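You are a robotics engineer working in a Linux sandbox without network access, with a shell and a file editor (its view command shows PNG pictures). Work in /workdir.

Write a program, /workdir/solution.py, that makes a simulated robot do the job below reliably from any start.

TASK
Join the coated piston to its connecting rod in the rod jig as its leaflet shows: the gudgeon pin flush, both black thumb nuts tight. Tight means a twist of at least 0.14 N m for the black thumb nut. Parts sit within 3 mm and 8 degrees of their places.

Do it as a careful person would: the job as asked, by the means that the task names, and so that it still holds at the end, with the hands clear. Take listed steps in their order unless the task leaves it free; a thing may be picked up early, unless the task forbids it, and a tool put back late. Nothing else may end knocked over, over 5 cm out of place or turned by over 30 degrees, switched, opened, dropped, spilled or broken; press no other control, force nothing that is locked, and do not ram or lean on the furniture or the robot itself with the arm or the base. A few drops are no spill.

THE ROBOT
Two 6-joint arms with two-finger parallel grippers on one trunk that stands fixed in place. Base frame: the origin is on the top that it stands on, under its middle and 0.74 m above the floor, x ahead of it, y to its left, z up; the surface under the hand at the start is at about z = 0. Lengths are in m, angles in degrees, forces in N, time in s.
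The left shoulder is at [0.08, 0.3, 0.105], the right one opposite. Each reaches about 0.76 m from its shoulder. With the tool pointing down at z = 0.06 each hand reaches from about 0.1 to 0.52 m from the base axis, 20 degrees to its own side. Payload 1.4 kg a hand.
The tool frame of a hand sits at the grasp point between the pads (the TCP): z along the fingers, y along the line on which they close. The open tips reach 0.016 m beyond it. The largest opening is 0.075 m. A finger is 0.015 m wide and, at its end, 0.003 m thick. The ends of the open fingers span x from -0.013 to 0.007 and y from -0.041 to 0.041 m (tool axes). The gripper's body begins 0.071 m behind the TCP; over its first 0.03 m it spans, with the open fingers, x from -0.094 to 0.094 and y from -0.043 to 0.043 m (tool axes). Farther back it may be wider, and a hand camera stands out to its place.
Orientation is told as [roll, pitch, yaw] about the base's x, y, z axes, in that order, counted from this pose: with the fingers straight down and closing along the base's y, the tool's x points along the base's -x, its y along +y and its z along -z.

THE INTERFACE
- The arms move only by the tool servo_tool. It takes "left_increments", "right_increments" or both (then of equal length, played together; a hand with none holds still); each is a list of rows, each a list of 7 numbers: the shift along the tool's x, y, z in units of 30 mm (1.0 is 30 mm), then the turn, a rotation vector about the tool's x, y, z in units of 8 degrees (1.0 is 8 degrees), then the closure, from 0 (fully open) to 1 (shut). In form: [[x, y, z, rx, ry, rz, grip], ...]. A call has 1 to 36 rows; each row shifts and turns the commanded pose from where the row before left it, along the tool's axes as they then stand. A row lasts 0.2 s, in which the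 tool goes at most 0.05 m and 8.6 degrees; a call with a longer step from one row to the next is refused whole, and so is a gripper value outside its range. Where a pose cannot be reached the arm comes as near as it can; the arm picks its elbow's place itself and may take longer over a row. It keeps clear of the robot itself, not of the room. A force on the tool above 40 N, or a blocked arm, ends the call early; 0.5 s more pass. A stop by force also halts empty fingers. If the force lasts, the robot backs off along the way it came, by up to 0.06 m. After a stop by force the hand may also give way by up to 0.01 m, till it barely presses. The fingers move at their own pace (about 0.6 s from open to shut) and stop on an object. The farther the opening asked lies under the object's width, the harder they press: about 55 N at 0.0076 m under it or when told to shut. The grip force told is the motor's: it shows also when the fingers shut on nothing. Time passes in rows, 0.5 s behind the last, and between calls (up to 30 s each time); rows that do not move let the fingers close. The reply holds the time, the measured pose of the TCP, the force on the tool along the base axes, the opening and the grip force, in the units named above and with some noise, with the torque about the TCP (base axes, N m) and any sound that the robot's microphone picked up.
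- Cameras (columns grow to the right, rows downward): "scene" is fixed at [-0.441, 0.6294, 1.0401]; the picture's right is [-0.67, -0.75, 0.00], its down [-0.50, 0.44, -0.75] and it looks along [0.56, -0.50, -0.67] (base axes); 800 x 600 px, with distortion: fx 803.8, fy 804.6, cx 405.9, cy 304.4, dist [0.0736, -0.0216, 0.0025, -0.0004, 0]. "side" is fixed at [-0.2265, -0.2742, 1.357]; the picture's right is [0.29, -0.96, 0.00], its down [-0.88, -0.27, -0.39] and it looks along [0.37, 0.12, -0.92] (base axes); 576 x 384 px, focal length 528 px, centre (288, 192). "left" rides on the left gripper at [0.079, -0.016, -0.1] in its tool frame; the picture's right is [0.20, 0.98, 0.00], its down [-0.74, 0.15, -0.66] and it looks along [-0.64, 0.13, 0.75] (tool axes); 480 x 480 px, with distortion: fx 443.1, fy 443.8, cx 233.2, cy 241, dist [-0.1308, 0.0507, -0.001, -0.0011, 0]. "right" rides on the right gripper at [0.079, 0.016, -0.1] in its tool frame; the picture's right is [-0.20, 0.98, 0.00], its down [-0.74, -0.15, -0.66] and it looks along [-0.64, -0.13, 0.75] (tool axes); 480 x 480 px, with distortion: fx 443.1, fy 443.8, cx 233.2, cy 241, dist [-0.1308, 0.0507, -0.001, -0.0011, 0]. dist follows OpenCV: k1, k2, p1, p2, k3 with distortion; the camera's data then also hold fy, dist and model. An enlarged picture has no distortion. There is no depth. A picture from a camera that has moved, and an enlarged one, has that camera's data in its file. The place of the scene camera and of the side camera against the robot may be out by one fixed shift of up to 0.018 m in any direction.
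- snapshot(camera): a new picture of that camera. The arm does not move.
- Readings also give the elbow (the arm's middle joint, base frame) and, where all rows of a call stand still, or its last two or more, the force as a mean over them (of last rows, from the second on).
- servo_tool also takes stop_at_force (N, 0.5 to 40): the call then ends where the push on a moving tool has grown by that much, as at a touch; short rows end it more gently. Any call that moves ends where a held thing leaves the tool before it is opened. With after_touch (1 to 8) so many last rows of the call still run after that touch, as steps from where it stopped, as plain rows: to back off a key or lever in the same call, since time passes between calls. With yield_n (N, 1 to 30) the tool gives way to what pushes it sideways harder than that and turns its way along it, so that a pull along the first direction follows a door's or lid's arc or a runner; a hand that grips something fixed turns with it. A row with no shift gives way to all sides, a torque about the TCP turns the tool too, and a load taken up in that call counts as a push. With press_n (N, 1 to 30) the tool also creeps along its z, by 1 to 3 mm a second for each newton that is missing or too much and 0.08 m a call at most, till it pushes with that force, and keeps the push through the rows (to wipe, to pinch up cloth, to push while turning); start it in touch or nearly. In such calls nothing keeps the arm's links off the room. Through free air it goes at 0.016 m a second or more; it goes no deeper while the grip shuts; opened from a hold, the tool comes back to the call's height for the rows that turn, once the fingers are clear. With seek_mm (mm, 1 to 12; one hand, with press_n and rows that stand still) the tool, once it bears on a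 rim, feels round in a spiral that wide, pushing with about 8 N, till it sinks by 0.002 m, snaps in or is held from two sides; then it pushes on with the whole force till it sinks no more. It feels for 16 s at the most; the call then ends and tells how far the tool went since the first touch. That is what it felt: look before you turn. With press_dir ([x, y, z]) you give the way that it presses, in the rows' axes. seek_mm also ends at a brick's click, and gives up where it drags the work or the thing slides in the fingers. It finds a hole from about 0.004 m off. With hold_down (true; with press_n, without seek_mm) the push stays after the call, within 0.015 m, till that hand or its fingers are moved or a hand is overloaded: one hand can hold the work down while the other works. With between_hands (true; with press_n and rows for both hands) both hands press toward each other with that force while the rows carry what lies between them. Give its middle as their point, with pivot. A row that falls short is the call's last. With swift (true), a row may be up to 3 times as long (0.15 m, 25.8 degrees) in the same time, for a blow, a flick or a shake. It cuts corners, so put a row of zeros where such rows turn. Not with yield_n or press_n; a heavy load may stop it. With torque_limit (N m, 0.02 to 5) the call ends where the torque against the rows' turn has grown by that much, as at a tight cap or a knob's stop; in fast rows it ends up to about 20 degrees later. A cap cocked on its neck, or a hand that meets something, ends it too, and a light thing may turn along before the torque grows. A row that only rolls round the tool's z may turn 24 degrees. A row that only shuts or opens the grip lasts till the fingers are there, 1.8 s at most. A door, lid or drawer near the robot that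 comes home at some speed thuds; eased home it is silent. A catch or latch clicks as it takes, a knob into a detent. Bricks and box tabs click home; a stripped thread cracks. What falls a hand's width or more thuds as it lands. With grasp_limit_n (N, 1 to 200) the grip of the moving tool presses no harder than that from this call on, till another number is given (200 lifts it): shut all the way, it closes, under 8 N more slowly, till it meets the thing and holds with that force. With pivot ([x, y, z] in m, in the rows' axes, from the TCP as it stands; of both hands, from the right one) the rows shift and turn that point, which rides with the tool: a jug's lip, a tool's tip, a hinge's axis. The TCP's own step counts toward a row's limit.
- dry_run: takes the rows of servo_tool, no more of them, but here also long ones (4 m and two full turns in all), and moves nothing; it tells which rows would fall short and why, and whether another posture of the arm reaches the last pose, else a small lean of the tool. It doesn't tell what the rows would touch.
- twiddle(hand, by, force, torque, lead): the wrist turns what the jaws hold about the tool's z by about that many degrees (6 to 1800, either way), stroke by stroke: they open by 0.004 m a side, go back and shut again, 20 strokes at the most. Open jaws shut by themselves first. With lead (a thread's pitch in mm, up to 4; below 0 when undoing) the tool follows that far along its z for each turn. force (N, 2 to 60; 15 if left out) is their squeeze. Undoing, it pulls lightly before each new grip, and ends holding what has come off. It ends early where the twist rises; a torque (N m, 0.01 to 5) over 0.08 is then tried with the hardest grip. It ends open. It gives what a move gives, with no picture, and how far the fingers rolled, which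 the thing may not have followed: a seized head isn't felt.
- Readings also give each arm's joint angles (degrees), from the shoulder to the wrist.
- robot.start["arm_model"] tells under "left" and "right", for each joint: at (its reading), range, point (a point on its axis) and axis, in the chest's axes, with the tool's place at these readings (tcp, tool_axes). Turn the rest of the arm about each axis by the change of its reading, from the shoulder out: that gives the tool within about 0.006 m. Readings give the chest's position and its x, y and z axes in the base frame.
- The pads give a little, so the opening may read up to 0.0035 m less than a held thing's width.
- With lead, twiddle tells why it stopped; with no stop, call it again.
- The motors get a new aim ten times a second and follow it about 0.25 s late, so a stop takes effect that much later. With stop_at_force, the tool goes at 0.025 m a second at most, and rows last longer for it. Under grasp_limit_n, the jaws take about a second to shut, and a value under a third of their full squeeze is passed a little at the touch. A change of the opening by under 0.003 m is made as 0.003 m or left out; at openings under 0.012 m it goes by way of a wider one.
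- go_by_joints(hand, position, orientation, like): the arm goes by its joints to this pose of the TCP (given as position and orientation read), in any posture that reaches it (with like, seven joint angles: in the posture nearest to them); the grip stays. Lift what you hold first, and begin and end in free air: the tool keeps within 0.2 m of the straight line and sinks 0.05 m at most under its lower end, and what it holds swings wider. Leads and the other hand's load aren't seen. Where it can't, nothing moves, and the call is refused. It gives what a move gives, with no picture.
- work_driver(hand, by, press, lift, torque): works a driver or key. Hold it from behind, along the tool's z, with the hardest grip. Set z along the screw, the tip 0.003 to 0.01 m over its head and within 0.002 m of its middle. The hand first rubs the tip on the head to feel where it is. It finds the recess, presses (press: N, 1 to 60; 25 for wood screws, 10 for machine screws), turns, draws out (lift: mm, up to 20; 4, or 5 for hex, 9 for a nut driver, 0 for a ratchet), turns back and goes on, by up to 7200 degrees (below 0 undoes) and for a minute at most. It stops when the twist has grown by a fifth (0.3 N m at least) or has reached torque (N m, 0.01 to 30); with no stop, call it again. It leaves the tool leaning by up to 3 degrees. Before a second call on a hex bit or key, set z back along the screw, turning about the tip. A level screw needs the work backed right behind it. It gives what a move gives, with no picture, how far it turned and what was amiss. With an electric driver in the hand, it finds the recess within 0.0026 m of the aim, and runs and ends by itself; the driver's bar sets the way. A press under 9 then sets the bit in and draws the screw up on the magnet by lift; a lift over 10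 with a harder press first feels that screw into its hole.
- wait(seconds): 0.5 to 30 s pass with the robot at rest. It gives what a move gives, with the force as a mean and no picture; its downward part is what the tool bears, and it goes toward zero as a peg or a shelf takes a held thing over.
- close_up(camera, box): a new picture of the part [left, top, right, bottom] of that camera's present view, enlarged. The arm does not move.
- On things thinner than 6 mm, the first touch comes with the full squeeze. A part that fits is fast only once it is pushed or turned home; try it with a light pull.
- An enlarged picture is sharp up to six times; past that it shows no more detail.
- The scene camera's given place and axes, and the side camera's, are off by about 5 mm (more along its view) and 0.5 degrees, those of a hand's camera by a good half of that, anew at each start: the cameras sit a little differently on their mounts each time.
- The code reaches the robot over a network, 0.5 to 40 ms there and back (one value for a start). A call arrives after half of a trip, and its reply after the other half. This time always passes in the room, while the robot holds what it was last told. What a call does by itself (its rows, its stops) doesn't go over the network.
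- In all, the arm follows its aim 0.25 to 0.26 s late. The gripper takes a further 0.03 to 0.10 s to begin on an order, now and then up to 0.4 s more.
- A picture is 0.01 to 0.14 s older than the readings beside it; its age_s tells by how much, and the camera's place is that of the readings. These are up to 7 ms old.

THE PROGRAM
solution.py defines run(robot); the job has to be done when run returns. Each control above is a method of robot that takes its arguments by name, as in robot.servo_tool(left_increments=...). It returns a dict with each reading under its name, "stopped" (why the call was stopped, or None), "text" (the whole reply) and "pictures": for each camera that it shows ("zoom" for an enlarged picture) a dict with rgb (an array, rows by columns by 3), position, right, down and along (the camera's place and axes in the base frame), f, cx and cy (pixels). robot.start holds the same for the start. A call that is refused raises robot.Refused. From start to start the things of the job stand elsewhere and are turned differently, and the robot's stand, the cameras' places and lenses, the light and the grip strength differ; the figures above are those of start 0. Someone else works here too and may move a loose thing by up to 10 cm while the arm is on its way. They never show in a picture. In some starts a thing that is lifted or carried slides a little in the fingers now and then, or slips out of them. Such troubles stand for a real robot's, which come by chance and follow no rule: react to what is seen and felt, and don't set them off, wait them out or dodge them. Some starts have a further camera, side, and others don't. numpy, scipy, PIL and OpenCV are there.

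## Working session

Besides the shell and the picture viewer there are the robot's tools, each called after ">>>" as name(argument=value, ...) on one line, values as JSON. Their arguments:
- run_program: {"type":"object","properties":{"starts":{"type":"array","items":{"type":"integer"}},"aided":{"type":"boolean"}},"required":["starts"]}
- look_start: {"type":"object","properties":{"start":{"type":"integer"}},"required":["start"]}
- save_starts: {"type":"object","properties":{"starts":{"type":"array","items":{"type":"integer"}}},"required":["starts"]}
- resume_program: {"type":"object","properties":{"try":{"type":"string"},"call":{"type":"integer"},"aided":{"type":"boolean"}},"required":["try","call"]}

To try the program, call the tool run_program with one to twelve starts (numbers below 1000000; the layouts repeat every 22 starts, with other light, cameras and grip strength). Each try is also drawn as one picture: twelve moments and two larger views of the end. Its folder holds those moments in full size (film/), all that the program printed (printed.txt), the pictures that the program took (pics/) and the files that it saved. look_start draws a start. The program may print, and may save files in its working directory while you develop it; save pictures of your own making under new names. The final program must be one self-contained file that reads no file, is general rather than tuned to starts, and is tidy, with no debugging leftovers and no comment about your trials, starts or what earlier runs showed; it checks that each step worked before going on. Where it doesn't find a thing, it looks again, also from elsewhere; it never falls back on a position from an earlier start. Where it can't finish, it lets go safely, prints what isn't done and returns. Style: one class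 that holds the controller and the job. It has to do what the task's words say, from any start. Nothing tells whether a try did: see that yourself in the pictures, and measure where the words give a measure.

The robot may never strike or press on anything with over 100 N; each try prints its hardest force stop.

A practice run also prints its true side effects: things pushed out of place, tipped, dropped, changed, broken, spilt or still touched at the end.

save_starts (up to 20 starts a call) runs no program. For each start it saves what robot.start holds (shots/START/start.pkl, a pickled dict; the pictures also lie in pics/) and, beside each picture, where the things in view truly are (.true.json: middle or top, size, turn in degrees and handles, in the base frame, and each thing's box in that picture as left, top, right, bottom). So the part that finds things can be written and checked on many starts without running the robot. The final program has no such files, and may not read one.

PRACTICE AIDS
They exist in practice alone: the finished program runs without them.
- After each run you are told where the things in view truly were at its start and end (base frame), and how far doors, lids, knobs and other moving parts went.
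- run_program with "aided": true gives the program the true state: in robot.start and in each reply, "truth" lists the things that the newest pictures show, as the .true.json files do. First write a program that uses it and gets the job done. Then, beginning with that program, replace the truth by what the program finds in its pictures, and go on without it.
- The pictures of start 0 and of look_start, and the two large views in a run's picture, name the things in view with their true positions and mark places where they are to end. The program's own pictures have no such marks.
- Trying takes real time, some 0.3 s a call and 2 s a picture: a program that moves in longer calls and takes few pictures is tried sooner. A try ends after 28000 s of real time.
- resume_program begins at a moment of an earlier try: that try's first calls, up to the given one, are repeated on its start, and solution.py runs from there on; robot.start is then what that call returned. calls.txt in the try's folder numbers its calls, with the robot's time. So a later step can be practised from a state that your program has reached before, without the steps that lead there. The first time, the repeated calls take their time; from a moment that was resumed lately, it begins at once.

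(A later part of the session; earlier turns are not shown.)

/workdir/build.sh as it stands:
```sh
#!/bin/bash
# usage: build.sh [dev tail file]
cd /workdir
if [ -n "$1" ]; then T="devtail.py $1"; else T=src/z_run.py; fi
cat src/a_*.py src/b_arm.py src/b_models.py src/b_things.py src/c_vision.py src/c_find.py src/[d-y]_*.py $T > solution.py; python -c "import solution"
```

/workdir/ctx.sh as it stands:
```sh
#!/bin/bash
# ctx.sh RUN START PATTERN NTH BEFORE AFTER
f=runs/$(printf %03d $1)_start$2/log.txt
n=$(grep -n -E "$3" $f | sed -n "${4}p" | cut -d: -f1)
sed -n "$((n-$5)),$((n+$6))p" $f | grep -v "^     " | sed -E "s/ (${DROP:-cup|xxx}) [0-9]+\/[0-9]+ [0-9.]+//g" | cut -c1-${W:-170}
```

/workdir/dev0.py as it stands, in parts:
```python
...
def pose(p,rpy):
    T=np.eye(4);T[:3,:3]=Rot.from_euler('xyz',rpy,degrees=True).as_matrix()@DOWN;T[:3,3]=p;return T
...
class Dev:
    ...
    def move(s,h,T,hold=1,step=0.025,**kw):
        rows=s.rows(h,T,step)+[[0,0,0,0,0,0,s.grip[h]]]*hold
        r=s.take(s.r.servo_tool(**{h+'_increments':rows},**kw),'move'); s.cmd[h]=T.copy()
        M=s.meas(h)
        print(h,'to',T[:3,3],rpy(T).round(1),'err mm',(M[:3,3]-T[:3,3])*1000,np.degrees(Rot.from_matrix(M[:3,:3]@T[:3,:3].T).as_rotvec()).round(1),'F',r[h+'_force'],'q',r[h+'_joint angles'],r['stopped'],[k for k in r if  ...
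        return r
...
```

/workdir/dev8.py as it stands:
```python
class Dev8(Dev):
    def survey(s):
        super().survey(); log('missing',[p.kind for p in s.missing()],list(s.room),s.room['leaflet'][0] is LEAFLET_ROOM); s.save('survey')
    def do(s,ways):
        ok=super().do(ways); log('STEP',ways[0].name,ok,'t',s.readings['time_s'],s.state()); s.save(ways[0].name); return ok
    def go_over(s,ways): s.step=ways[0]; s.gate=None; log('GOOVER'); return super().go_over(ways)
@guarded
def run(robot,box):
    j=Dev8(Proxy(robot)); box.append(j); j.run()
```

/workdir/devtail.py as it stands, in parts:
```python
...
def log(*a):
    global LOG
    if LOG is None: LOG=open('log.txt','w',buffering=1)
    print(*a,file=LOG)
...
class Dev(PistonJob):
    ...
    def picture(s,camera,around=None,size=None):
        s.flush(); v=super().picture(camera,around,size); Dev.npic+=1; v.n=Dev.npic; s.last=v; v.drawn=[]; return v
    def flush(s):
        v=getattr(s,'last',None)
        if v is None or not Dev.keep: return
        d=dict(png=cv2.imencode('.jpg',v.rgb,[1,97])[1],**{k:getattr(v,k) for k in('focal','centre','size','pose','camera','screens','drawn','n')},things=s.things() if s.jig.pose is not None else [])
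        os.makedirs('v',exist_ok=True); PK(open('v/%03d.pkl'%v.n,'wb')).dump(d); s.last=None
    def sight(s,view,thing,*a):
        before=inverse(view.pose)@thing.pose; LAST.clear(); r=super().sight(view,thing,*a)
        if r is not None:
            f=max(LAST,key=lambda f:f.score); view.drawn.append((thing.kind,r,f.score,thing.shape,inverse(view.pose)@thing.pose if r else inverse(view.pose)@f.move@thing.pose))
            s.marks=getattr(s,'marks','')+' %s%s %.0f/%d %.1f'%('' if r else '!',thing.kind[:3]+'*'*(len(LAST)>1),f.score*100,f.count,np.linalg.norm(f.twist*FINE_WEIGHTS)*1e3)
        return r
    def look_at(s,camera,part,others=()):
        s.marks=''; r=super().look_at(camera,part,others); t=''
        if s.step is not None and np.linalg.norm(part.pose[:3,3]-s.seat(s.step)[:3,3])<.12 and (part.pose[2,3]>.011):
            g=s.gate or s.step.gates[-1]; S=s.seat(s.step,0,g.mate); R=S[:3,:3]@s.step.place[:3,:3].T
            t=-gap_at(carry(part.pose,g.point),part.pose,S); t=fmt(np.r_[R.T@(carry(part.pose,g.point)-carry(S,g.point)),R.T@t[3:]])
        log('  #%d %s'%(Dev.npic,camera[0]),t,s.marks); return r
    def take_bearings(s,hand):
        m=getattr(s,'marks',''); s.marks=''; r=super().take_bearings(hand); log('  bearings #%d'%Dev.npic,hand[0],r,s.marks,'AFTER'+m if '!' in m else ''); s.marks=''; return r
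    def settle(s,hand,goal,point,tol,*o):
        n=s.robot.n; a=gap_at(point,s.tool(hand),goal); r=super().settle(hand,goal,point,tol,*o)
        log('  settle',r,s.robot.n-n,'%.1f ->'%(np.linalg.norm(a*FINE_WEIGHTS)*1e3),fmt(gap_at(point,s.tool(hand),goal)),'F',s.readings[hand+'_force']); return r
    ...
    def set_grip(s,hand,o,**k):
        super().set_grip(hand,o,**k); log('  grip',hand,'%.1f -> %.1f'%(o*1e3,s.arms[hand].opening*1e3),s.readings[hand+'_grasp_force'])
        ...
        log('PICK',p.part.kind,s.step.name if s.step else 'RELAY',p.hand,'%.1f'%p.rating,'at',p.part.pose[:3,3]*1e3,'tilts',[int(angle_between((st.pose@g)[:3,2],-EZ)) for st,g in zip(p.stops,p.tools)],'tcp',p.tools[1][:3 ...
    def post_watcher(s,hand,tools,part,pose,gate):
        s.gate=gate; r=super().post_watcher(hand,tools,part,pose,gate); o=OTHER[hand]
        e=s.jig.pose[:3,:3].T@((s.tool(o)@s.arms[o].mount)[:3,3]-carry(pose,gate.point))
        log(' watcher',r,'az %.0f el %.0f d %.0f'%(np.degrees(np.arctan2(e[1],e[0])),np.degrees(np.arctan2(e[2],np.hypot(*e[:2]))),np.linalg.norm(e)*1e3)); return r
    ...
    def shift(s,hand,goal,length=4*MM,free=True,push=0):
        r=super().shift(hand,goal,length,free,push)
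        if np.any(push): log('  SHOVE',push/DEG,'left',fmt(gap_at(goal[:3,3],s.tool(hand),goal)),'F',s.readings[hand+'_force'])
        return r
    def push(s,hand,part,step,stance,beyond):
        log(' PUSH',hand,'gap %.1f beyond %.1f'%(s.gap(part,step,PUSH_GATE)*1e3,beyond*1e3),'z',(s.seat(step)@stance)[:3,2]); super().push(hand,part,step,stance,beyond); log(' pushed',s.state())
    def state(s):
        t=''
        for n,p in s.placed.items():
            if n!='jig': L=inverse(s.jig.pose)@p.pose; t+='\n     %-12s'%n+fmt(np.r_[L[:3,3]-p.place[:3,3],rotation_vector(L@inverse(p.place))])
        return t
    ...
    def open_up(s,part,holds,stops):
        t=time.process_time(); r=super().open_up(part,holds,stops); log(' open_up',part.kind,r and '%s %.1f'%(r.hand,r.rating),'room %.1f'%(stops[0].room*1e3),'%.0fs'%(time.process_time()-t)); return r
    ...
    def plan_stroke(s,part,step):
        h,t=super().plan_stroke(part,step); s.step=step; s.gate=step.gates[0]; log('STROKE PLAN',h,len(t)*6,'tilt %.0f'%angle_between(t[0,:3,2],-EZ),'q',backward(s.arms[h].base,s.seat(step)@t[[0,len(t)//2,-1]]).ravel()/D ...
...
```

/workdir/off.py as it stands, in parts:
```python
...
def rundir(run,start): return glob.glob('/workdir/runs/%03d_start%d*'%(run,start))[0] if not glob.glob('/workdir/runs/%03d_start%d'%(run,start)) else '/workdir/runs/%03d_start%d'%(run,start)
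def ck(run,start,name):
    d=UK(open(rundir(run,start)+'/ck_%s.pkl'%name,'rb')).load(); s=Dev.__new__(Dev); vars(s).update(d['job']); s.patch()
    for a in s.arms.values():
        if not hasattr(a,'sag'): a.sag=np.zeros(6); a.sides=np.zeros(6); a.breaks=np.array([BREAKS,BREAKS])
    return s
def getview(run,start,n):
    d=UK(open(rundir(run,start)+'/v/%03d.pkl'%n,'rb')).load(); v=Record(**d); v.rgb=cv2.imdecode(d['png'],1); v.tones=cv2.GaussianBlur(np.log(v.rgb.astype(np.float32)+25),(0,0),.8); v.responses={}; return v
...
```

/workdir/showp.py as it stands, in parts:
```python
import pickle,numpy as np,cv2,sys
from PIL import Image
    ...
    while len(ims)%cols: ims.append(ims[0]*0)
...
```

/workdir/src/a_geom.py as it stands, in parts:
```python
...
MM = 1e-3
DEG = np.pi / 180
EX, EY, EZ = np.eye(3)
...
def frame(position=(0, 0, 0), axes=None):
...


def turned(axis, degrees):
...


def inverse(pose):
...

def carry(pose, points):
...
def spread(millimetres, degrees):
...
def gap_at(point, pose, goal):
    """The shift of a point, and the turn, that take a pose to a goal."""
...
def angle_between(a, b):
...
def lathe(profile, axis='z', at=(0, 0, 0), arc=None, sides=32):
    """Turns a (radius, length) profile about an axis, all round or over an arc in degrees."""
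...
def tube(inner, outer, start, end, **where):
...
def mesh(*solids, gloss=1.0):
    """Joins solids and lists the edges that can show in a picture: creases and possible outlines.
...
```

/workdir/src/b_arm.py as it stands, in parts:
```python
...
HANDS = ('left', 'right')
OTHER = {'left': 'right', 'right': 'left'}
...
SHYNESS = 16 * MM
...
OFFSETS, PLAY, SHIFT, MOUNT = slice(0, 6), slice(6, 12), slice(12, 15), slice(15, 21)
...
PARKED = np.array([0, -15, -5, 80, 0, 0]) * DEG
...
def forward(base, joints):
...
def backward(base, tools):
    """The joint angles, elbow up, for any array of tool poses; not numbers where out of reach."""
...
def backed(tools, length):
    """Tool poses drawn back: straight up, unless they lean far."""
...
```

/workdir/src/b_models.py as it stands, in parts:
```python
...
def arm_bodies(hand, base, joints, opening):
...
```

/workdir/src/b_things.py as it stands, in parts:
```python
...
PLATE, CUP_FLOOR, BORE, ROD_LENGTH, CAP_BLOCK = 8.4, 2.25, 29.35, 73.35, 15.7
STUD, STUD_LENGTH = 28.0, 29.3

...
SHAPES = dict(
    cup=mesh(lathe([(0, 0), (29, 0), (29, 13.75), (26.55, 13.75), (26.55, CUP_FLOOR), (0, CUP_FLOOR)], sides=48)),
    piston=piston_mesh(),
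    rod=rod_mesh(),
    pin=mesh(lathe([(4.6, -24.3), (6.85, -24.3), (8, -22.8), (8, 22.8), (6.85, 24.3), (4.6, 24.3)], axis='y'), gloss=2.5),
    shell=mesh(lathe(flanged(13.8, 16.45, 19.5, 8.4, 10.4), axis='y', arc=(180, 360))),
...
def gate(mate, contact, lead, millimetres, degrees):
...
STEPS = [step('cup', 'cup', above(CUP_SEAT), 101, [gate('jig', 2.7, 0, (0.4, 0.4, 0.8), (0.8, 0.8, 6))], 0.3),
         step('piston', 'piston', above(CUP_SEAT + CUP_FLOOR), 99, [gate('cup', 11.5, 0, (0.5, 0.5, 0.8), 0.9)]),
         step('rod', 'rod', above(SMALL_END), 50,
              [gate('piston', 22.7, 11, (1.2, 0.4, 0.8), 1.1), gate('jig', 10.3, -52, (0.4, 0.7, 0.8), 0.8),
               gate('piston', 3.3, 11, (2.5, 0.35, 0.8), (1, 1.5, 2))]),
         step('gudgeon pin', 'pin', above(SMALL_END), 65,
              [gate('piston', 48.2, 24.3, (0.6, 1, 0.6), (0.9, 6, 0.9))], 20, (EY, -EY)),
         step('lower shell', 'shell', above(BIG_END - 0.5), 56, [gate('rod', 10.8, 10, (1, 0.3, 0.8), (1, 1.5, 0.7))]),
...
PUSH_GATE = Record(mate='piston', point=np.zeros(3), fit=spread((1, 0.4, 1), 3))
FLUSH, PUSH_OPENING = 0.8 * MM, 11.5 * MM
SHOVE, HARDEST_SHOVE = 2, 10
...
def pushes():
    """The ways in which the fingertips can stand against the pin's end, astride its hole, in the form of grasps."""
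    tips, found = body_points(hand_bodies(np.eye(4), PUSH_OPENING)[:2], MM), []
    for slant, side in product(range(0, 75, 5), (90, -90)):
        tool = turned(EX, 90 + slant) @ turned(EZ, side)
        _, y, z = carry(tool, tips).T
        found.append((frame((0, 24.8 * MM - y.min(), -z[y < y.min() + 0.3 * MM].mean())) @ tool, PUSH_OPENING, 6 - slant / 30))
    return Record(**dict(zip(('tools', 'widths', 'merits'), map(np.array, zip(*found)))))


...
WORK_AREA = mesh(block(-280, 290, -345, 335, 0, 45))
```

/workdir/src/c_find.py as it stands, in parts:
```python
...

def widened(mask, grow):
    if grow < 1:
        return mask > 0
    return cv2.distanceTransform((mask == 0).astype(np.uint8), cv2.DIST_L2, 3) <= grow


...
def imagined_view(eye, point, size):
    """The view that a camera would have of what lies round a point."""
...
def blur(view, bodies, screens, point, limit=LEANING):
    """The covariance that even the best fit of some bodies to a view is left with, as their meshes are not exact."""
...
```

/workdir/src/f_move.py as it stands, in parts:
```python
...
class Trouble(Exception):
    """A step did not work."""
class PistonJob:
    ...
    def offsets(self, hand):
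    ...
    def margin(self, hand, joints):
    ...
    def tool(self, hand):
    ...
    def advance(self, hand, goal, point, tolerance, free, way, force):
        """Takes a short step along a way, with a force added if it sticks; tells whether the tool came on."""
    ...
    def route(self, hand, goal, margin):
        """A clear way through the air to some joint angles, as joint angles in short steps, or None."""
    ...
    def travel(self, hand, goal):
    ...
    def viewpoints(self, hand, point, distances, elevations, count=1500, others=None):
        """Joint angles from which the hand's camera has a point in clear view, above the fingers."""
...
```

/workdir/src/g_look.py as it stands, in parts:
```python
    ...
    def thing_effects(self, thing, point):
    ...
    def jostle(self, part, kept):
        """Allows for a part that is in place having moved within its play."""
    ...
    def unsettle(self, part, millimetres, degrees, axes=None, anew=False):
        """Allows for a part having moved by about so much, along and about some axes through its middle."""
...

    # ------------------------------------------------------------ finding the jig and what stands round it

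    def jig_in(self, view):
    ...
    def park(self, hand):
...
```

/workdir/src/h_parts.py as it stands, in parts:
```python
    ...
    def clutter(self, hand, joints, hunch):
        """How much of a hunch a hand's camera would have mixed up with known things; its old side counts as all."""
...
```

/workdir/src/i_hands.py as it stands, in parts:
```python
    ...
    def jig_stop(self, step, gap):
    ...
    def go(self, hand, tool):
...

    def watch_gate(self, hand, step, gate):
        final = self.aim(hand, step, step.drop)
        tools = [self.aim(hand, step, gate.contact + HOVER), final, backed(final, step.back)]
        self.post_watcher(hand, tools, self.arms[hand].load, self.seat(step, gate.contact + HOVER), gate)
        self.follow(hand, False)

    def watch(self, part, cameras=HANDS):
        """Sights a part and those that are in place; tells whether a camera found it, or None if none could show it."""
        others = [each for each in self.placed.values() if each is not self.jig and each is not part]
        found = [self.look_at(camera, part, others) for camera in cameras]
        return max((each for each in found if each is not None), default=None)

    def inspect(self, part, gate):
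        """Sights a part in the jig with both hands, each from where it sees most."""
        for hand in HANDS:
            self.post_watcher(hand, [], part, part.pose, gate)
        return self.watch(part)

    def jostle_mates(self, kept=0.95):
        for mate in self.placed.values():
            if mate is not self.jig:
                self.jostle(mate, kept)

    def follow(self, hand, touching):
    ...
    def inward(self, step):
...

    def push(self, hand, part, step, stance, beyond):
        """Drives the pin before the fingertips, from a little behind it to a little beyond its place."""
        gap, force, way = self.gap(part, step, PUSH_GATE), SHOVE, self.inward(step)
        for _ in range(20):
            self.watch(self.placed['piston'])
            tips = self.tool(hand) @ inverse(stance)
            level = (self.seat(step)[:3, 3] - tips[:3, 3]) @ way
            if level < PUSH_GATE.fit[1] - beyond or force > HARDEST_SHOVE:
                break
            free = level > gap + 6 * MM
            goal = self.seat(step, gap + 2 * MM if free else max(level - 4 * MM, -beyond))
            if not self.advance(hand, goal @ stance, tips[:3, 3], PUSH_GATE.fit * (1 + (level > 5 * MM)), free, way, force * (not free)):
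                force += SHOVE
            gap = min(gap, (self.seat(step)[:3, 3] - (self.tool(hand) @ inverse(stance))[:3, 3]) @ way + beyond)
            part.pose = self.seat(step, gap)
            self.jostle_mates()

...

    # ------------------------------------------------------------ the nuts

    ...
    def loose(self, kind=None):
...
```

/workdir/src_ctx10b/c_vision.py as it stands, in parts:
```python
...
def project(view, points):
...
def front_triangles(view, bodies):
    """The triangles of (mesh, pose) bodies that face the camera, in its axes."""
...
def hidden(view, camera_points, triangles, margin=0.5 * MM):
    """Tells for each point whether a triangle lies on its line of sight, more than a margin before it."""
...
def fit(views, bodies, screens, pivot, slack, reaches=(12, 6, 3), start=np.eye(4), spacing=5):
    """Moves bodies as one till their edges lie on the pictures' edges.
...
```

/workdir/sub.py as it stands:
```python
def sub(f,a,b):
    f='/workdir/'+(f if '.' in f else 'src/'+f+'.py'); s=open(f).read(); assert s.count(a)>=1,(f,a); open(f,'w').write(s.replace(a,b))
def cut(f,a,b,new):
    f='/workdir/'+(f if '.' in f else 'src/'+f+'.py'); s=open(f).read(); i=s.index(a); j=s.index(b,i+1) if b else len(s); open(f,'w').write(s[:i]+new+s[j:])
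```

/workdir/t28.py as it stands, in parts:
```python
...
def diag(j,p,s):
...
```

```bash
cd /workdir && cat > t89.py <<'E'
from off import *
import re
rng=np.random.default_rng(0)
RING=mesh(tube(4.6,6.85,24.2,24.3,axis='y'))
def measure(v):
    P=[p for s,p in v.things if s is SHAPES['piston']][0]
    for k,r,s,sh,T in v.drawn:
        if k=='piston': P=v.pose@T
    e=(inverse(P)@v.pose)[:3,3]-[0,0,BORE*MM]; sy=np.sign(e[1]); ang=angle_between(e,sy*EY)
    S=P@frame((0,0,BORE*MM))@(np.eye(4) if sy>0 else turned(EZ,180))
    others=[(s,p) for s,p in v.things if s is not SHAPES['pin']]
    T=S@frame((0,MM,0)); sl=spread((.25,1.5,.25),.3)
    fs=[fit([v],[(SHAPES['pin'],T)],others,T,sl,(7,4,3),T@frame((0,d*MM,0))@inverse(T),4) for d in (-1,0,1,2)]
    a=max(fs,key=lambda f:f.score); pa=(inverse(S)@a.move@T)[1,3]
    o2=[x for x in others if x[0] is not SHAPES['piston']]
    fs=[fit([v],[(RING,S)],o2,S,sl,(5,3),S@frame((0,d*MM,0))@inverse(S),3) for d in (-2,-1,0,1,2)]
    b=max(fs,key=lambda f:f.score); pb=(inverse(S)@b.move@S)[1,3]
    # darkness scan
    t=np.linspace(0,2*np.pi,40,endpoint=False); g=np.log(v.rgb.mean(2)+10).astype(np.float32); best=[]
    ds=np.arange(-3.5,4,.1)
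    for d in ds:
        def ring(r): 
            u=project(v,carry(S,np.c_[r*np.cos(t),np.full(40,24.3+d),r*np.sin(t)]*MM)).astype(np.float32); return cv2.remap(g,u[None,:,0],u[None,:,1],1)[0]
        best.append(np.mean(ring(5.5)-ring(3.8)))
    k=np.argmax(best)
    return '%s%+d %2.0f° A %5.2f(%2.0f/%3d) B %5.2f(%2.0f/%3d) C %5.2f(%.2f)'%(v.camera[0],sy,ang,sy*pa*1e3,a.score*100,a.count,sy*pb*1e3,b.score*100,b.count,sy*ds[k],best[k])
for x in sys.argv[1:]:
    run,st=map(int,x.split(':')); on=False; print('==',x)
    for l in open(rundir(run,st)+'/log.txt'):
        if l.startswith(' PUSH'): print(l.strip()[:40]); on=False
        if l.startswith(' pushed'): on=True; seen=set()
        if l.startswith('GOOVER'): on=True; seen=set(); print('GO')
        if l.startswith('STEP'): on=False
        m=re.match(r'  #(\d+) (.) .* !?pin\*? \d+/(\d+) \S+$',l)
        if on and m and m[2] not in seen and int(m[3])>45: seen.add(m[2]); print('   ',m[1],measure(getview(run,st,int(m[1]))))
E
python t89.py 28:16 28:14 28:1 28:3 28:5 28:6 27:11 27:9 27:13
```

```text
== 28:16
PUSH left gap 20.4 beyond 0.0 z [-0.   -
    205 l+1  6° A  3.67(78/ 60) B  4.22(81/112) C  3.80(0.19)
GO
GO
    475 l+1 58° A  1.41(30/ 98) B -2.13(60/133) C -2.00(1.92)
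    476 r-1 47° A -2.19(71/108) B -2.14(83/142) C -2.20(1.25)
PUSH right gap 1.5 beyond 0.0 z [ 0.    
    486 r-1 64° A -3.33(39/ 88) B  2.04(48/117) C  2.10(0.94)
    489 l+1 85° A -0.32(82/ 56) B -0.26(83/ 93) C -1.00(0.01)
== 28:14
PUSH left gap 19.1 beyond 0.0 z [ 0.02 -
    285 l+1  4° A  3.20(68/103) B  3.64(79/122) C  3.90(0.17)
GO
GO
    613 l+1 65° A  1.60(35/ 91) B -1.59(71/127) C -1.60(1.76)
    614 r-1 54° A -1.24(76/105) B -1.13(79/136) C -1.10(2.10)
PUSH right gap 1.2 beyond 0.0 z [ 0.01  
    623 l-1 80° A -0.21(48/ 31) B  0.52(54/107) C -2.30(0.16)
    624 r-1  6° A -3.04(67/125) B -3.25(78/170) C  3.50(-0.40)
== 28:1
PUSH left gap 21.6 beyond 0.0 z [ 0.02 -
    302 l+1  5° A  1.17(73/100) B  2.02(80/105) C  3.90(0.09)
GO
GO
    572 l-1 65° A -1.67(75/ 95) B -1.70(82/128) C -1.60(1.27)
    573 r-1 48° A -2.32(79/110) B -2.28(82/145) C -2.30(2.22)
PUSH right gap 1.1 beyond 0.0 z [ 0.01  
    583 r-1  4° A -1.00(72/121) B -2.76(78/122) C -3.90(-0.38)
== 28:3
PUSH right gap 20.5 beyond 0.0 z [ 0.   
    199 l-1 80° A -0.02(56/ 58) B  0.58(58/113) C -0.00(0.09)
    200 r-1  5° A -2.48(69/143) B -3.66(77/154) C -3.90(0.26)
GO
GO
    473 l+1 62° A  1.06(81/ 70) B  1.10(84/130) C  1.00(1.62)
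    474 r-1 50° A -1.15(42/112) B  0.98(78/148) C  0.90(2.13)
PUSH left gap 1.1 beyond 0.0 z [-0.01 -0
    483 l+1  5° A  3.67(65/100) B  3.08(73/106) C  3.90(0.11)
    484 r+1 71° A  0.96(50/ 80) B -1.00(77/119) C -0.80(1.21)
PUSH right gap 0.8 beyond 0.0 z [-0.    
    491 l-1 79° A -0.17(50/ 60) B -0.36(55/112) C -0.20(0.17)
    492 r-1  4° A -2.09(68/136) B -2.65(71/149) C  3.50(-0.12)
== 28:5
PUSH left gap 21.2 beyond 0.0 z [-0.32 -
    306 l+1 13° A  0.15(58/ 59) B  0.47(57/121) C  2.60(-0.07)
    311 r+1 74° A  0.08(51/ 60) B -1.68(60/118) C -1.80(0.85)
GO
GO
    639 l+1 53° A  0.57(44/ 99) B -1.21(69/139) C -1.20(1.39)
    640 r-1 54° A -1.31(75/106) B -1.25(81/137) C -1.20(2.00)
PUSH right gap 1.3 beyond 0.0 z [-0.11  
    659 l+1 81° A  0.40(66/ 54) B  0.41(70/108) C  0.40(0.41)
    660 r-1 60° A -0.01(43/ 61) B  0.93(68/122) C  1.00(1.73)
== 28:6
PUSH left gap 18.6 beyond 0.0 z [-0.02 -
    186 l+1  4° A  3.08(70/104) B  3.25(79/116) C  3.90(0.25)
GO
GO
    454 l+1 59° A  0.20(40/ 70) B -1.21(71/135) C -1.20(1.53)
    455 r-1 51° A -1.43(76/112) B -1.36(78/146) C -1.50(2.08)
PUSH right gap 1.0 beyond 0.0 z [ 0.01  
    465 r-1  5° A -2.28(79/ 73) B -2.44(83/131) C -3.90(-0.60)
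== 27:11
PUSH right gap 21.2 beyond 0.0 z [ 0.01 
    213 r-1  5° A -1.47(59/ 99) B -1.70(75/103) C  3.50(-0.29)
GO
GO
    466 l+1 66° A  2.98(70/ 89) B  2.96(80/121) C  3.00(1.27)
PUSH left gap 2.0 beyond 0.0 z [-0.02 -0
    476 l+1  5° A  3.07(65/104) B  3.56(77/117) C  0.70(0.11)
== 27:9
PUSH left gap 19.8 beyond 0.0 z [ 0.   -
    302 l+1  5° A  0.03(74/ 56) B -0.52(77/109) C  1.80(0.18)
    303 r+1 79° A -0.10(57/ 56) B -0.03(57/114) C -1.50(0.18)
GO
GO
    588 l-1 71° A -1.12(72/ 83) B -1.15(77/121) C -1.10(1.51)
    589 r-1 52° A -1.33(69/108) B -1.29(78/137) C -1.20(1.42)
PUSH right gap 2.2 beyond 0.0 z [ 0.01  
    599 r-1  6° A -2.38(72/118) B -3.41(82/161) C  3.50(-0.59)
== 27:13
PUSH left gap 21.0 beyond 0.0 z [-0.01 -
    283 l+1  4° A  4.45(69/100) B  3.57(82/104) C  3.90(0.24)
GO
GO
    540 r-1 57° A -1.57(74/102) B -1.59(80/138) C -1.70(1.75)
PUSH right gap 1.2 beyond 0.0 z [ 0.01  
    549 l-1 79° A -0.20(59/ 59) B  0.53(73/113) C  0.50(0.45)
    550 r-1  5° A -2.03(71/125) B -2.74(73/133) C  3.50(-0.39)
```

```bash
cd /workdir && for f in runs/02[78]_start*/log.txt; do awk -v f=$f '/^ PUSH/{on=1; s=$4" :"} on&&/SHOVE/{s=s" SHOVE"} on&&/settle/{s=s" "substr($2,1,1)$3} /^ pushed/{on=0; print substr(f,6,11),s}' $f; done | head -40; W=130 DROP="cup|jig|rod|pis" ./ctx.sh 27 11 "PUSH" 1 0 26 | grep settle
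```

```text
027_start0/ 18.0 : T9 T3 T2 T2 T3 T2 F8
027_start10 19.4 : T1 T3 T8 T5 T2 T5 F8
027_start11 21.2 : T1 T6 T3 T3 T2 T2 F8
027_start11 2.0 : T4 F8
027_start12 20.5 : T2 T3 T2 T1 T1 F3 T3 F8 T2
027_start12 0.9 : T3 F8
027_start13 21.0 : T2 T2 T1 T4 T2 T4 F8 F8 F8
027_start13 1.2 : T1 T6
027_start2/ 19.9 : T6 T8 T4 T1 T2 T6 F8
027_start2/ 1.5 : T2 F8 T4
027_start2/ 0.9 : F3 F1 SHOVE F1 SHOVE F1 SHOVE F1 SHOVE F1 F1 F1 F1 F1 F1 SHOVE F1 SHOVE F2 F1 SHOVE
027_start8/ 29.5 : T6 F1 T5 T3 T6 T4 T2 T3 F1 F8
027_start9/ 19.8 : T5 T7 T2 T1 T1 T5 F8
027_start9/ 2.2 : T3 F8
028_start1/ 21.6 : T2 T1 F1 T4 T1 T1 T8 F8
028_start1/ 1.1 : T2 T4
028_start14 19.1 : T4 F8 T4 T5 T2 T2 F8
028_start14 1.2 : T3 T1
028_start16 20.4 : T2 T5 T1 T3 T4 T5 F8
028_start16 1.5 : T2 T8
028_start17 19.5 : T2 T1 T3 T5 T5 T7 F8
028_start18 21.0 : T2 T2 T2 F8 T2 T8 F8
028_start19 21.2 : T2 T5 T3 T3 T1 T1 F8
028_start19 0.8 : T2 T4
028_start3/ 20.5 : T2 T1 T1 T5 T2 T3 F8
028_start3/ 1.1 : T3 T4
028_start3/ 0.8 : T2 T8
028_start4/ 19.1 : T4 F1 T3 F1 SHOVE T2 T3 T5
028_start5/ 21.2 : T1 T5 T3 T4 T3 T2 T4 T4
028_start5/ 1.3 : T1 T5
028_start6/ 18.6 : T2 T4 T7 T7 T3 T3 T7
028_start6/ 1.0 : T4 T6
  settle True 1 11.6 -> [-0.89  0.43 -1.03 |-0.27  1.85 -1.89] F [3.0, -1.8, 0.9]
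  settle True 6 4.4 -> [-0.58 -0.11  0.05 |-2.22  0.11 -1.72] F [-3.0, 2.0, -1.5]
  settle True 3 4.4 -> [-0.48 -0.10 -0.47 |-3.24 -0.27 -2.31] F [0.8, -1.5, -0.3]
  settle True 3 4.8 -> [-0.47  0.06  0.28 |-2.78 -0.86 -1.54] F [3.0, -1.5, -0.2]
  settle True 2 4.4 -> [-0.16 -0.29 -0.14 |-3.29 -0.50 -2.61] F [1.6, -0.4, -1.1]
  settle True 2 4.6 -> [ 0.13 -0.48 -0.27 |-3.11 -0.15 -2.96] F [1.0, -1.2, -0.2]
  settle False 8 4.0 -> [ 0.65  0.20 -0.15 |-1.70 -1.26 -1.32] F [2.9, 0.8, -1.2]
```

```bash
cd /workdir && cat > e13.py <<'E'
from sub import *
cut('g_look',"    def look_at(","\n    # ------------------------------------------------------------ finding the jig",'''    def enlarge(self, hand, part, mates):
        """A view of a part in which the jig and some mates have been sighted. Where most of these don't fit, the camera
        is not where it seems to be, and takes its bearings anew."""
        for again in (False, True):
            view = self.picture(hand, carry(part.pose, part.shape.middle), 2 * part.shape.radius + 0.05)
            fits = [self.sight(view, thing) for thing in [self.jig, *mates]]
            if again or fits.count(False) <= max(1, fits.count(True) - 1):
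                return view
            slot = self.arms[hand].slot
            self.doubt[slot, slot][PLAY, PLAY] += np.eye(6) * (0.5 * DEG) ** 2
            self.take_bearings(hand)

    def look_at(self, hand, part, mates=()):
        return self.sight(self.enlarge(hand, part, mates), part)
''')
cut('i_hands',"    def post_watcher(","    def watch_gate(",'''    def stand_ins(self, hand, tools):
        """An arm's bodies with its tool at each of some poses, and as it is."""
        arm = self.arms[hand]
        postures = backward(arm.base, np.array([*tools, self.tool(hand)]))
        return [arm_bodies(hand, arm.base, joints, arm.opening) for joints in postures if np.isfinite(joints).all()]

    def post(self, hand, point, others, cost):
        """Brings a hand's camera, clear of some bodies, to that view of a point whose eye costs least."""
        arm = self.arms[hand]
        options = self.viewpoints(hand, point, (0.19, 0.3), (0, 55), 8000, others)[:120]
        order = np.argsort([cost(eye) for eye in (forward(arm.base, options) @ arm.mount)[:, :3, 3]])
        return any(self.travel(hand, joints) and self.take_bearings(hand) for joints in options[order[:4]])

    def post_watcher(self, hand, tools, part, pose, gate):
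        """Brings the other hand's camera to where it adds most to what is known of how a part stands to a gate.

        The part will be at a pose then and the hand at the first of some poses, all of which the camera keeps clear of."""
        worker = self.stand_ins(hand, tools)
        shown, mates = (part.shape, pose), [(each.shape, each.pose) for each in self.placed.values()]
        middle, point, scales = carry(pose, part.shape.middle), carry(pose, gate.point), self.scales(gate.fit)
        effects = self.thing_effects(part, point) - self.thing_effects(self.placed[gate.mate], point)
        known = np.linalg.inv(effects @ self.doubt @ effects.T + np.diag(0.2 * gate.fit ** 2))

        def cost(eye):
            view = imagined_view(eye, middle, 2 * part.shape.radius + 0.05)
            left = blur(view, [shown], worker[0] + mates, point) + blur(view, mates, worker[0] + [shown], point)
            return np.trace(scales @ np.linalg.inv(known + np.linalg.inv(left)) @ scales.T)

        return self.post(OTHER[hand], middle, sum(worker, [shown]), cost)

''')
cut('i_hands',"    def watch(self","    def inspect(",'''    def mates(self, part=None):
        return [each for each in self.placed.values() if each is not self.jig and each is not part]

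    def watch(self, part, hands=HANDS):
        """Sights a part and those that are in place; tells whether a camera found it, or None if none could show it."""
        found = [self.look_at(hand, part, self.mates(part)) for hand in hands]
        return max((each for each in found if each is not None), default=None)

''')
sub('i_hands','''        for mate in self.placed.values():
            if mate is not self.jig:
                self.jostle(mate, kept)
''','''        for mate in self.mates():
            self.jostle(mate, kept)
''')
cut('i_hands',"    def push(self","    # ------------------------------------------------------------ the nuts",'''    def post_gauger(self, hand, tools, step):
        """Brings the other hand's camera to where it sees all of its own end of the pin's bore, aslant."""
        worker, seat = self.stand_ins(hand, tools), self.seat(step)
        outward = seat[:3, 1] * (1 if hand == 'right' else -1)
        end, screens = seat[:3, 3] + 26 * MM * outward, worker[0] + [(each.shape, each.pose) for each in self.placed.values()]

        def cost(eye):
            view = imagined_view(eye, end, 0.1)
            rim = carry(inverse(view.pose), end + 12 * MM * CIRCLE @ seat[:3, :3].T)
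            covered = hidden(view, rim, front_triangles(view, screens)).mean()
            return abs(angle_between(eye - end, outward) - 52) + 100 * (covered + np.linalg.norm(eye - end))

        return self.post(OTHER[hand], end, sum(worker, []), cost)

    def gauge(self, hand, part, step):
        """Finds where a nearly flush pin is in its bore, from its dark hole; tells whether a hand's camera showed that."""
        view, seat = self.enlarge(hand, part, self.mates(part)), self.seat(step)
        eye, gaps = carry(inverse(seat), view.pose[:3, 3]), np.linspace(-4.5, 4.5, 91) * MM
        ends = gaps[:, None, None] * step.way + np.sign(eye[1]) * PIN_END * MM * EY
        hole, face = (tones_at(view, carry(seat, ends + radius * MM * CIRCLE)) for radius in (3.8, 5.5))
        contrasts = (face - hole).mean(1)
        if contrasts.max() < max(0.4, 1.2 * contrasts[0], 1.2 * contrasts[-1]) or not 30 < angle_between(np.abs(eye), EY) < 72:
            return False
        part.pose = self.seat(step, gaps[np.argmax(contrasts)])
        self.unsettle(part, 0.3, 0.5, anew=True)
        return True

    def level(self, hand, step, stance):
        """The gap that the pin has if it touches the fingertips."""
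        return (self.seat(step) - self.tool(hand) @ inverse(stance))[:3, 3] @ self.inward(step)

    def push(self, hand, part, step, stance):
        """Drives the pin before the fingertips till it is nearly flush."""
        gap, force = self.gap(part, step, PUSH_GATE), SHOVE
        for _ in range(15):
            self.watch(self.placed['piston'])
            level = self.level(hand, step, stance)
            if level < NEARLY_FLUSH + MM or force > HARDEST_SHOVE:
                break
            free, tips = level > gap + 6 * MM, (self.tool(hand) @ inverse(stance))[:3, 3]
            goal = self.seat(step, max(NEARLY_FLUSH, gap + 3 * MM if free else level - 4 * MM)) @ stance
            if not self.advance(hand, goal, tips, 2 * PUSH_GATE.fit, free, self.inward(step), force * (not free)):
                force += SHOVE
            gap = min(gap, self.level(hand, step, stance))
            part.pose = self.seat(step, gap)
            self.jostle_mates()

    def tap(self, hand, part, step, stance):
        """Drives the pin on pulse by pulse, till the other hand sees its far end come flush."""
        for _ in range(30):
            self.jostle_mates()
            seen, level = self.gauge(OTHER[hand], part, step), self.level(hand, step, stance)
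            gap = self.gap(part, step, PUSH_GATE) if seen else level - 1.2 * MM
            if gap < FLUSH / 2 or level < -3 * MM:
                break
            goal = self.seat(step, level - np.clip(max(gap, level - 2.5 * MM) / 2, 0.5 * MM, 1.5 * MM))
            self.settle(hand, goal @ stance, goal[:3, 3], spread((2, 0.25, 2), 6), tries=1)
            part.pose = self.seat(step, min(gap, level))

    def find_pin(self, part, step):
        """Sights the pin in its bore, or gauges it if it is nearly flush; tells whether it was there."""
        if abs(self.gap(part, step, PUSH_GATE)) > 4 * MM:
            found = self.watch(part)
        else:
            found = any(self.post_gauger(hand, [], step) and self.gauge(OTHER[hand], part, step) for hand in HANDS)
        self.unsettle(part, [0, 1.5 * (not found), 0], 0, self.jig.pose[:3, :3])
        return found or self.inspect(part, PUSH_GATE)

    def push_home(self, part, ways):
        """Pushes the pin in, from whichever side it stands out, till it is flush."""
        for _ in range(7):
            if not self.find_pin(part, ways[0]):
                raise Trouble('the pin was lost from sight')
            gap, step = max(((self.gap(part, step, PUSH_GATE), step) for step in ways), key=lambda each: each[0])
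            if gap < FLUSH:
                return
            stop = self.jig_stop(step, 3 * MM)
            stop.move, stop.back, stop.gap = stop.move * (gap + 0.012) / step.run, 0, 0
            plan = self.open_up(part, pushes(), [stop])
            if not plan:
                break
            hand, stance = plan.hand, plan.tools[0]
            tools = [self.seat(step, level) @ stance for level in (0, gap + 0.012)]
            self.park(OTHER[hand])
            self.go(hand, backed(tools[1], 0.02))
            self.set_grip(hand, PUSH_OPENING)
            self.shift(hand, tools[1])
            self.post_gauger(hand, tools, step)
            self.push(hand, part, step, stance)
            self.tap(hand, part, step, stance)
            self.shift(hand, tools[1], 3 * MM, False)
        raise Trouble('the pin could not be pushed flush')

''')
sub('b_things',"FLUSH, PUSH_OPENING = 0.8 * MM, 11.5 * MM","FLUSH, NEARLY_FLUSH, PUSH_OPENING = 0.7 * MM, 5.5 * MM, 13 * MM\nCIRCLE = np.array([turned(EY, angle)[:3, 0] for angle in range(0, 360, 9)])")
sub('b_things',"STUD, STUD_LENGTH = 28.0, 29.3","STUD, STUD_LENGTH, PIN_END = 28.0, 29.3, 24.3")
sub('b_things',"lathe([(4.6, -24.3), (6.85, -24.3), (8, -22.8), (8, 22.8), (6.85, 24.3), (4.6, 24.3)], axis='y'), gloss=2.5),",
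 "lathe([(4.6, -PIN_END), (6.85, -PIN_END), (8, -22.8), (8, 22.8), (6.85, PIN_END), (4.6, PIN_END)], axis='y'),\n             gloss=2.5),")
sub('b_things',"gate('piston', 48.2, 24.3,","gate('piston', 48.2, PIN_END,")
sub('b_things',"24.8 * MM - y.min()","(PIN_END + 0.5) * MM - y.min()")
sub('c_find',"def widened(",'''def tones_at(view, points):
    """How light a view is at some points of the room."""
    spots = project(view, points.reshape(-1, 3)).reshape(*points.shape[:2], 2).astype(np.float32)
    return cv2.remap(view.tones, spots, None, cv2.INTER_LINEAR, borderMode=cv2.BORDER_REPLICATE).mean(2)


def widened(''')
cut('devtail.py',"    def push(s,hand","    def state(",'''    def push(s,hand,part,step,stance):
        log(' PUSH',hand,'gap %.1f'%(s.gap(part,step,PUSH_GATE)*1e3),'z',(s.seat(step)@stance)[:3,2]); s.stance=(hand,step,stance); super().push(hand,part,step,stance)
    def tap(s,*a): log(' TAP'); super().tap(*a); s.stance=None; log(' pushed')
    def gauge(s,hand,part,step):
        s.marks=''; r=super().gauge(hand,part,step); e=carry(inverse(s.seat(step)),s.last.pose[:3,3]); st=getattr(s,'stance',None)
        log('  gauge #%d'%Dev.npic,hand[0],r,'ang %.0f'%angle_between(np.abs(e),EY),'y %.2f'%(s.gap(part,step,PUSH_GATE)*step.way[1]*1e3),'level %.2f'%(s.level(*st)*1e3) if st else '',s.marks); return r
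''')
sub('devtail.py',"def settle(s,hand,goal,point,tol,*o):\n        n=s.robot.n; a=gap_at(point,s.tool(hand),goal); r=super().settle(hand,goal,point,tol,*o)","def settle(s,hand,goal,point,tol,*o,**k):\n        n=s.robot.n; a=gap_at(point,s.tool(hand),goal); r=super().settle(hand,goal,point,tol,*o,**k)")
E
python e13.py && ./build.sh dev8.py && cat > t90.py <<'E'
from off import *
import re
def measure(v):
    P=[p for s,p in v.things if s is SHAPES['piston']][0]
    seat=P@frame((0,0,BORE*MM)); 
    if seat[1,1]<0: seat=seat@turned(EZ,180)
    eye,gaps=carry(inverse(seat),v.pose[:3,3]),np.linspace(-4.5,4.5,91)*MM
    ends=gaps[:,None,None]*EY+np.sign(eye[1])*PIN_END*MM*EY
    hole,face=(tones_at(v,carry(seat,ends+r*MM*CIRCLE)) for r in (3.8,5.5)); c=(face-hole).mean(1)
    return '%s %2.0f° %5.1f c %.2f ends %.2f %.2f'%(v.camera[0],angle_between(np.abs(eye),EY),gaps[c.argmax()]*1e3,c.max(),c[0],c[-1]), angle_between(np.abs(eye),EY)
for x in sys.argv[1:]:
    run,st=map(int,x.split(':')); on=False; out=[]
    for l in open(rundir(run,st)+'/log.txt'):
        if l.startswith(' PUSH'): on=False
        if l.startswith('GOOVER'): on=True; seen=set()
        if l.startswith('STEP rod'): on='empty'; seen=set()
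        elif l.startswith('STEP'): on=False
        m=re.match(r'  #(\d+) (.) .* !?pin\*? \d+/(\d+) \S+$',l)
        if on is True and m and m[2] not in seen and int(m[3])>45: seen.add(m[2]); out.append(measure(getview(run,st,int(m[1])))[0])
        if on=='empty' and m and len(seen)<2 and 'pis' in l:
            t,a=measure(getview(run,st,int(m[1])))
            if 30<a<72: seen.add(m[1]); out.append('EMPTY '+t)
    print(x,' | '.join(out))
E
python t90.py 28:{16,14,1,3,5,6,19} 27:{0,2,8,9,10,11,12,13}
```

```text
28:16 EMPTY l 31°  -4.5 c 0.02 ends 0.02 -0.06 | EMPTY l 31°  -4.5 c -0.00 ends -0.00 -0.08 | l 58°  -2.1 c 1.26 ends 0.02 -0.04 | r 47°  -2.1 c 0.78 ends 0.18 -0.24
28:14 EMPTY l 65°   2.9 c 0.00 ends -0.01 -0.00 | EMPTY l 65°   4.5 c -0.00 ends -0.03 -0.00 | l 65°  -1.6 c 1.14 ends -0.07 0.05 | r 54°  -1.1 c 1.48 ends -0.04 -0.33
28:1 EMPTY l 54°  -3.0 c 0.10 ends -0.02 0.07 | EMPTY l 54°  -3.1 c 0.10 ends -0.03 0.08 | l 65°  -1.6 c 0.78 ends -0.11 -0.02 | r 48°  -2.0 c 1.60 ends 0.08 -0.28
28:3 l 62°   0.9 c 1.10 ends -0.10 -0.22 | r 50°   1.1 c 1.53 ends -0.13 0.01
28:5 l 53°  -1.2 c 0.86 ends 0.04 -0.15 | r 54°  -1.2 c 1.33 ends 0.01 -0.25
28:6 EMPTY l 48°   0.3 c 0.06 ends -0.00 -0.04 | EMPTY l 48°  -3.9 c 0.11 ends 0.04 -0.05 | l 59°  -1.4 c 1.09 ends 0.02 -0.07 | r 51°  -1.3 c 1.59 ends 0.04 -0.32
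28:19 l 62°   0.7 c 1.04 ends -0.04 -0.20 | r 46°   0.9 c 1.43 ends -0.07 -0.09
27:0 EMPTY l 50°  -3.5 c 0.07 ends 0.01 -0.01 | EMPTY l 50°  -0.3 c 0.10 ends 0.05 -0.00 | l 64°  -1.0 c 1.03 ends -0.09 0.11 | r 55°  -0.9 c 0.67 ends -0.01 -0.19
27:2 l 50°  -1.3 c 1.17 ends 0.00 -0.16 | r 51°  -1.4 c 1.18 ends 0.05 -0.35
27:8 l 74°   1.2 c 0.58 ends 0.01 0.00 | r 49°   1.2 c 1.79 ends -0.10 -0.06
27:9 EMPTY l 51°  -3.6 c 0.06 ends 0.01 -0.02 | EMPTY l 51°  -0.6 c 0.09 ends 0.02 -0.01 | l 71°  -1.1 c 0.88 ends -0.05 0.00 | r 52°  -1.3 c 0.91 ends 0.05 -0.29
27:10 EMPTY l 57°  -2.8 c 0.14 ends -0.01 0.00 | EMPTY l 57°  -2.8 c 0.16 ends -0.00 0.01 | l 71°  -1.4 c 0.70 ends -0.06 0.01 | r 48°  -1.6 c 1.27 ends 0.08 -0.30
27:11 EMPTY r 57°   2.7 c 0.06 ends 0.01 -0.00 | l 66°   2.9 c 0.92 ends 0.06 -0.02
27:12 l 64°  -0.9 c 0.96 ends -0.11 0.06 | r 41°  -1.0 c 1.29 ends 0.02 -0.21
27:13 EMPTY l 49°   0.2 c 0.08 ends 0.00 -0.06 | EMPTY l 49°   0.4 c 0.09 ends 0.02 -0.06 | r 57°  -1.5 c 1.28 ends -0.04 -0.17
```

```bash
cd /workdir && python - <<'E'
from sub import *
sub('i_hands','''        """Drives the pin before the fingertips till it is nearly flush."""''','''        """Drives the pin before the fingertips; tells whether it came nearly flush."""''')
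sub('i_hands','''            part.pose = self.seat(step, gap)
            self.jostle_mates()

    def tap''','''            part.pose = self.seat(step, gap)
            self.jostle_mates()
        return level < NEARLY_FLUSH + MM

    def tap''')
sub('i_hands','''            self.push(hand, part, step, stance)
            self.tap(hand, part, step, stance)
''','''            if self.push(hand, part, step, stance):
                self.tap(hand, part, step, stance)
''')
sub('devtail.py',"s.stance=(hand,step,stance); super().push(hand,part,step,stance)","s.stance=(hand,step,stance); return super().push(hand,part,step,stance)")
E
./build.sh dev8.py; cat > t91.py <<'E'
from off import *
solution.LOG=open('/dev/null','w')
for x in sys.argv[1:]:
    run,st=map(int,x.split(':')); j=ck(run,st,'rod'); j.errand=None; j.hunches=[]; t0=time.time(); out=[]
    for a in j.arms.values(): a.read=PARKED.copy(); a.load=None
    def travel(h,q):
        ok=any(j.route(h,q,m) is not None for m in (.025,.015,.008))
        if ok: j.arms[h].read=q-j.offsets(h)
        else: out.append('NOWAY')
        return ok
    j.travel=travel; j.take_bearings=lambda h: True
    q=j.loose('pin')[0]; ways=STEPS[3]
    # hunch
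    h=Record(hand='right',kind='pin',pose=q.pose,middle=carry(q.pose,q.shape.middle),eye=q.pose[:3,3]+[0,0,.3],fresh=True); q.pose=None; j.room['unseen']=(WORK_AREA,j.jig.pose)
    o=j.viewpoints('right',h.middle,(.2,.28),(50,90))[:60]; c=[j.clutter('right',k,h) for k in o]; out.append('hunch %d %.2f %.2f'%(len(o),min(c+[9]),max(c+[0]))); del j.room['unseen']
    for step in ways:
        q.pose=j.seat(step,.02)
        for a in j.arms.values(): a.read=PARKED.copy()
        stop=j.jig_stop(step,3*MM); stop.move,stop.back,stop.gap=stop.move*.032/step.run,0,0
        p=j.open_up(q,pushes(),[stop]); tools=[j.seat(step,l)@p.tools[0] for l in (0,.032)]
        j.go(p.hand,backed(tools[1],.02)); j.arms[p.hand].read=backward(j.arms[p.hand].base,tools[1])-j.offsets(p.hand); j.arms[p.hand].opening=PUSH_OPENING
        r=j.post_gauger(p.hand,tools,step); o=OTHER[p.hand]; e=carry(inverse(j.seat(step)),(j.tool(o)@j.arms[o].mount)[:3,3])
        out.append('%s%+d %s eye %s ang %.0f'%(p.hand,step.way[1],r,(e*1e3).round(),angle_between(np.abs(e),EY)))
    try:
        j=ck(run,st,'cap')
        for a in j.arms.values(): a.read=PARKED.copy(); a.load=None
        for ways in STEPS[8:]:
            q=j.loose('nut')[0]; q.pose=j.seat(ways[0],.005); h,stroke=j.plan_stroke(q,ways[0]); P=j.seat(ways[0],.023)@stroke
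            m=j.margin(h,backward(j.arms[h].base,P)); k=np.argmax(np.minimum(m,3)+np.abs(P[:,:3,1]@j.jig.pose[:3,1])); out.append('%s %d m %.0f al %.2f'%(h,len(stroke)*6,m[k],abs(P[k,:3,1]@j.jig.pose[:3,1])))
    except FileNotFoundError: pass
    print(x,'; '.join(out),'%.0fs'%(time.time()-t0),flush=True)
E
(python t91.py 28:{16,14,1,3,5,6,19} > o1.txt 2>&1 &); python t91.py 27:{0,2,8,10,11,12,13}; sleep 5; cat o1.txt
```

```text
27:0 hunch 20 0.00 1.00; left+1 True eye [ -73. -149.  144.] ang 47; right-1 True eye [-94. 156. 136.] ang 47; right 234 m 3 al 0.87; right 198 m 2 al 0.91 4s
27:2 hunch 60 0.01 1.37; left+1 True eye [  46. -142.  149.] ang 48; right-1 True eye [-31. 148. 152.] ang 46; right 234 m 5 al 1.00; right 234 m 3 al 0.95 4s
27:8 hunch 60 0.00 1.00; left+1 True eye [-110. -147.  113.] ang 47; right-1 True eye [-34. 147. 153.] ang 47; right 198 m 3 al 0.81; right 150 m 4 al 1.00 4s
27:10 hunch 60 0.01 1.03; left+1 True eye [-113. -140.  110.] ang 48; right-1 True eye [ -3. 152. 157.] ang 46; right 234 m 4 al 0.98; right 228 m 4 al 1.00 4s
27:11 hunch 60 0.00 1.01; left+1 True eye [-139. -142.   69.] ang 48; right-1 True eye [-15. 150. 160.] ang 47; right 150 m 4 al 1.00; right 138 m 7 al 1.00 4s
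27:12 hunch 60 0.00 1.00; left+1 True eye [ -83. -154.  123.] ang 44; right-1 True eye [-107.  157.  122.] ang 46; right 144 m 2 al 0.91; right 144 m 5 al 1.00 4s
27:13 hunch 60 0.00 1.00; left+1 True eye [ -45. -140.  152.] ang 49; right-1 True eye [-47. 152. 145.] ang 45; right 150 m 3 al 1.00; right 132 m 6 al 1.00 4s
28:16 hunch 60 0.00 1.00; left+1 True eye [-137. -156.   94.] ang 47; right-1 True eye [ 98. 146. 119.] ang 46; right 186 m 3 al 1.00; right 150 m 7 al 1.00 4s
28:14 hunch 60 0.00 1.00; left+1 True eye [ -99. -140.  116.] ang 47; right-1 True eye [ 11. 145. 156.] ang 47; right 156 m 5 al 1.00; right 132 m 8 al 1.00 3s
28:1 hunch 60 0.00 1.00; left+1 True eye [ -67. -148.  135.] ang 45; right-1 True eye [-77. 143. 140.] ang 48; right 174 m 2 al 0.81; right 150 m 8 al 1.00 4s
28:3 hunch 33 0.00 1.00; left+1 True eye [-125. -159.  114.] ang 47; right-1 True eye [ 87. 147. 120.] ang 45; right 222 m 3 al 1.00; right 150 m 5 al 1.00 3s
28:5 hunch 60 0.00 1.00; left+1 True eye [-124. -146.   83.] ang 46; right-1 True eye [-111.  155.  129.] ang 48; right 234 m 2 al 0.67; right 210 m 3 al 1.00 4s
28:6 hunch 60 0.00 1.00; left+1 True eye [  46. -163.  173.] ang 48; right-1 True eye [-26. 148. 165.] ang 48; right 138 m 6 al 1.00; right 132 m 10 al 1.00 3s
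28:19 hunch 60 0.00 1.00; left+1 True eye [-101. -139.  115.] ang 48; right-1 True eye [-50. 149. 155.] ang 48; right 234 m 3 al 0.92; right 234 m 2 al 0.87 4s
```

```bash
cd /workdir && rm -rf src_ctx10b && cp -r src src_ctx11
```

```text
(no output)
```

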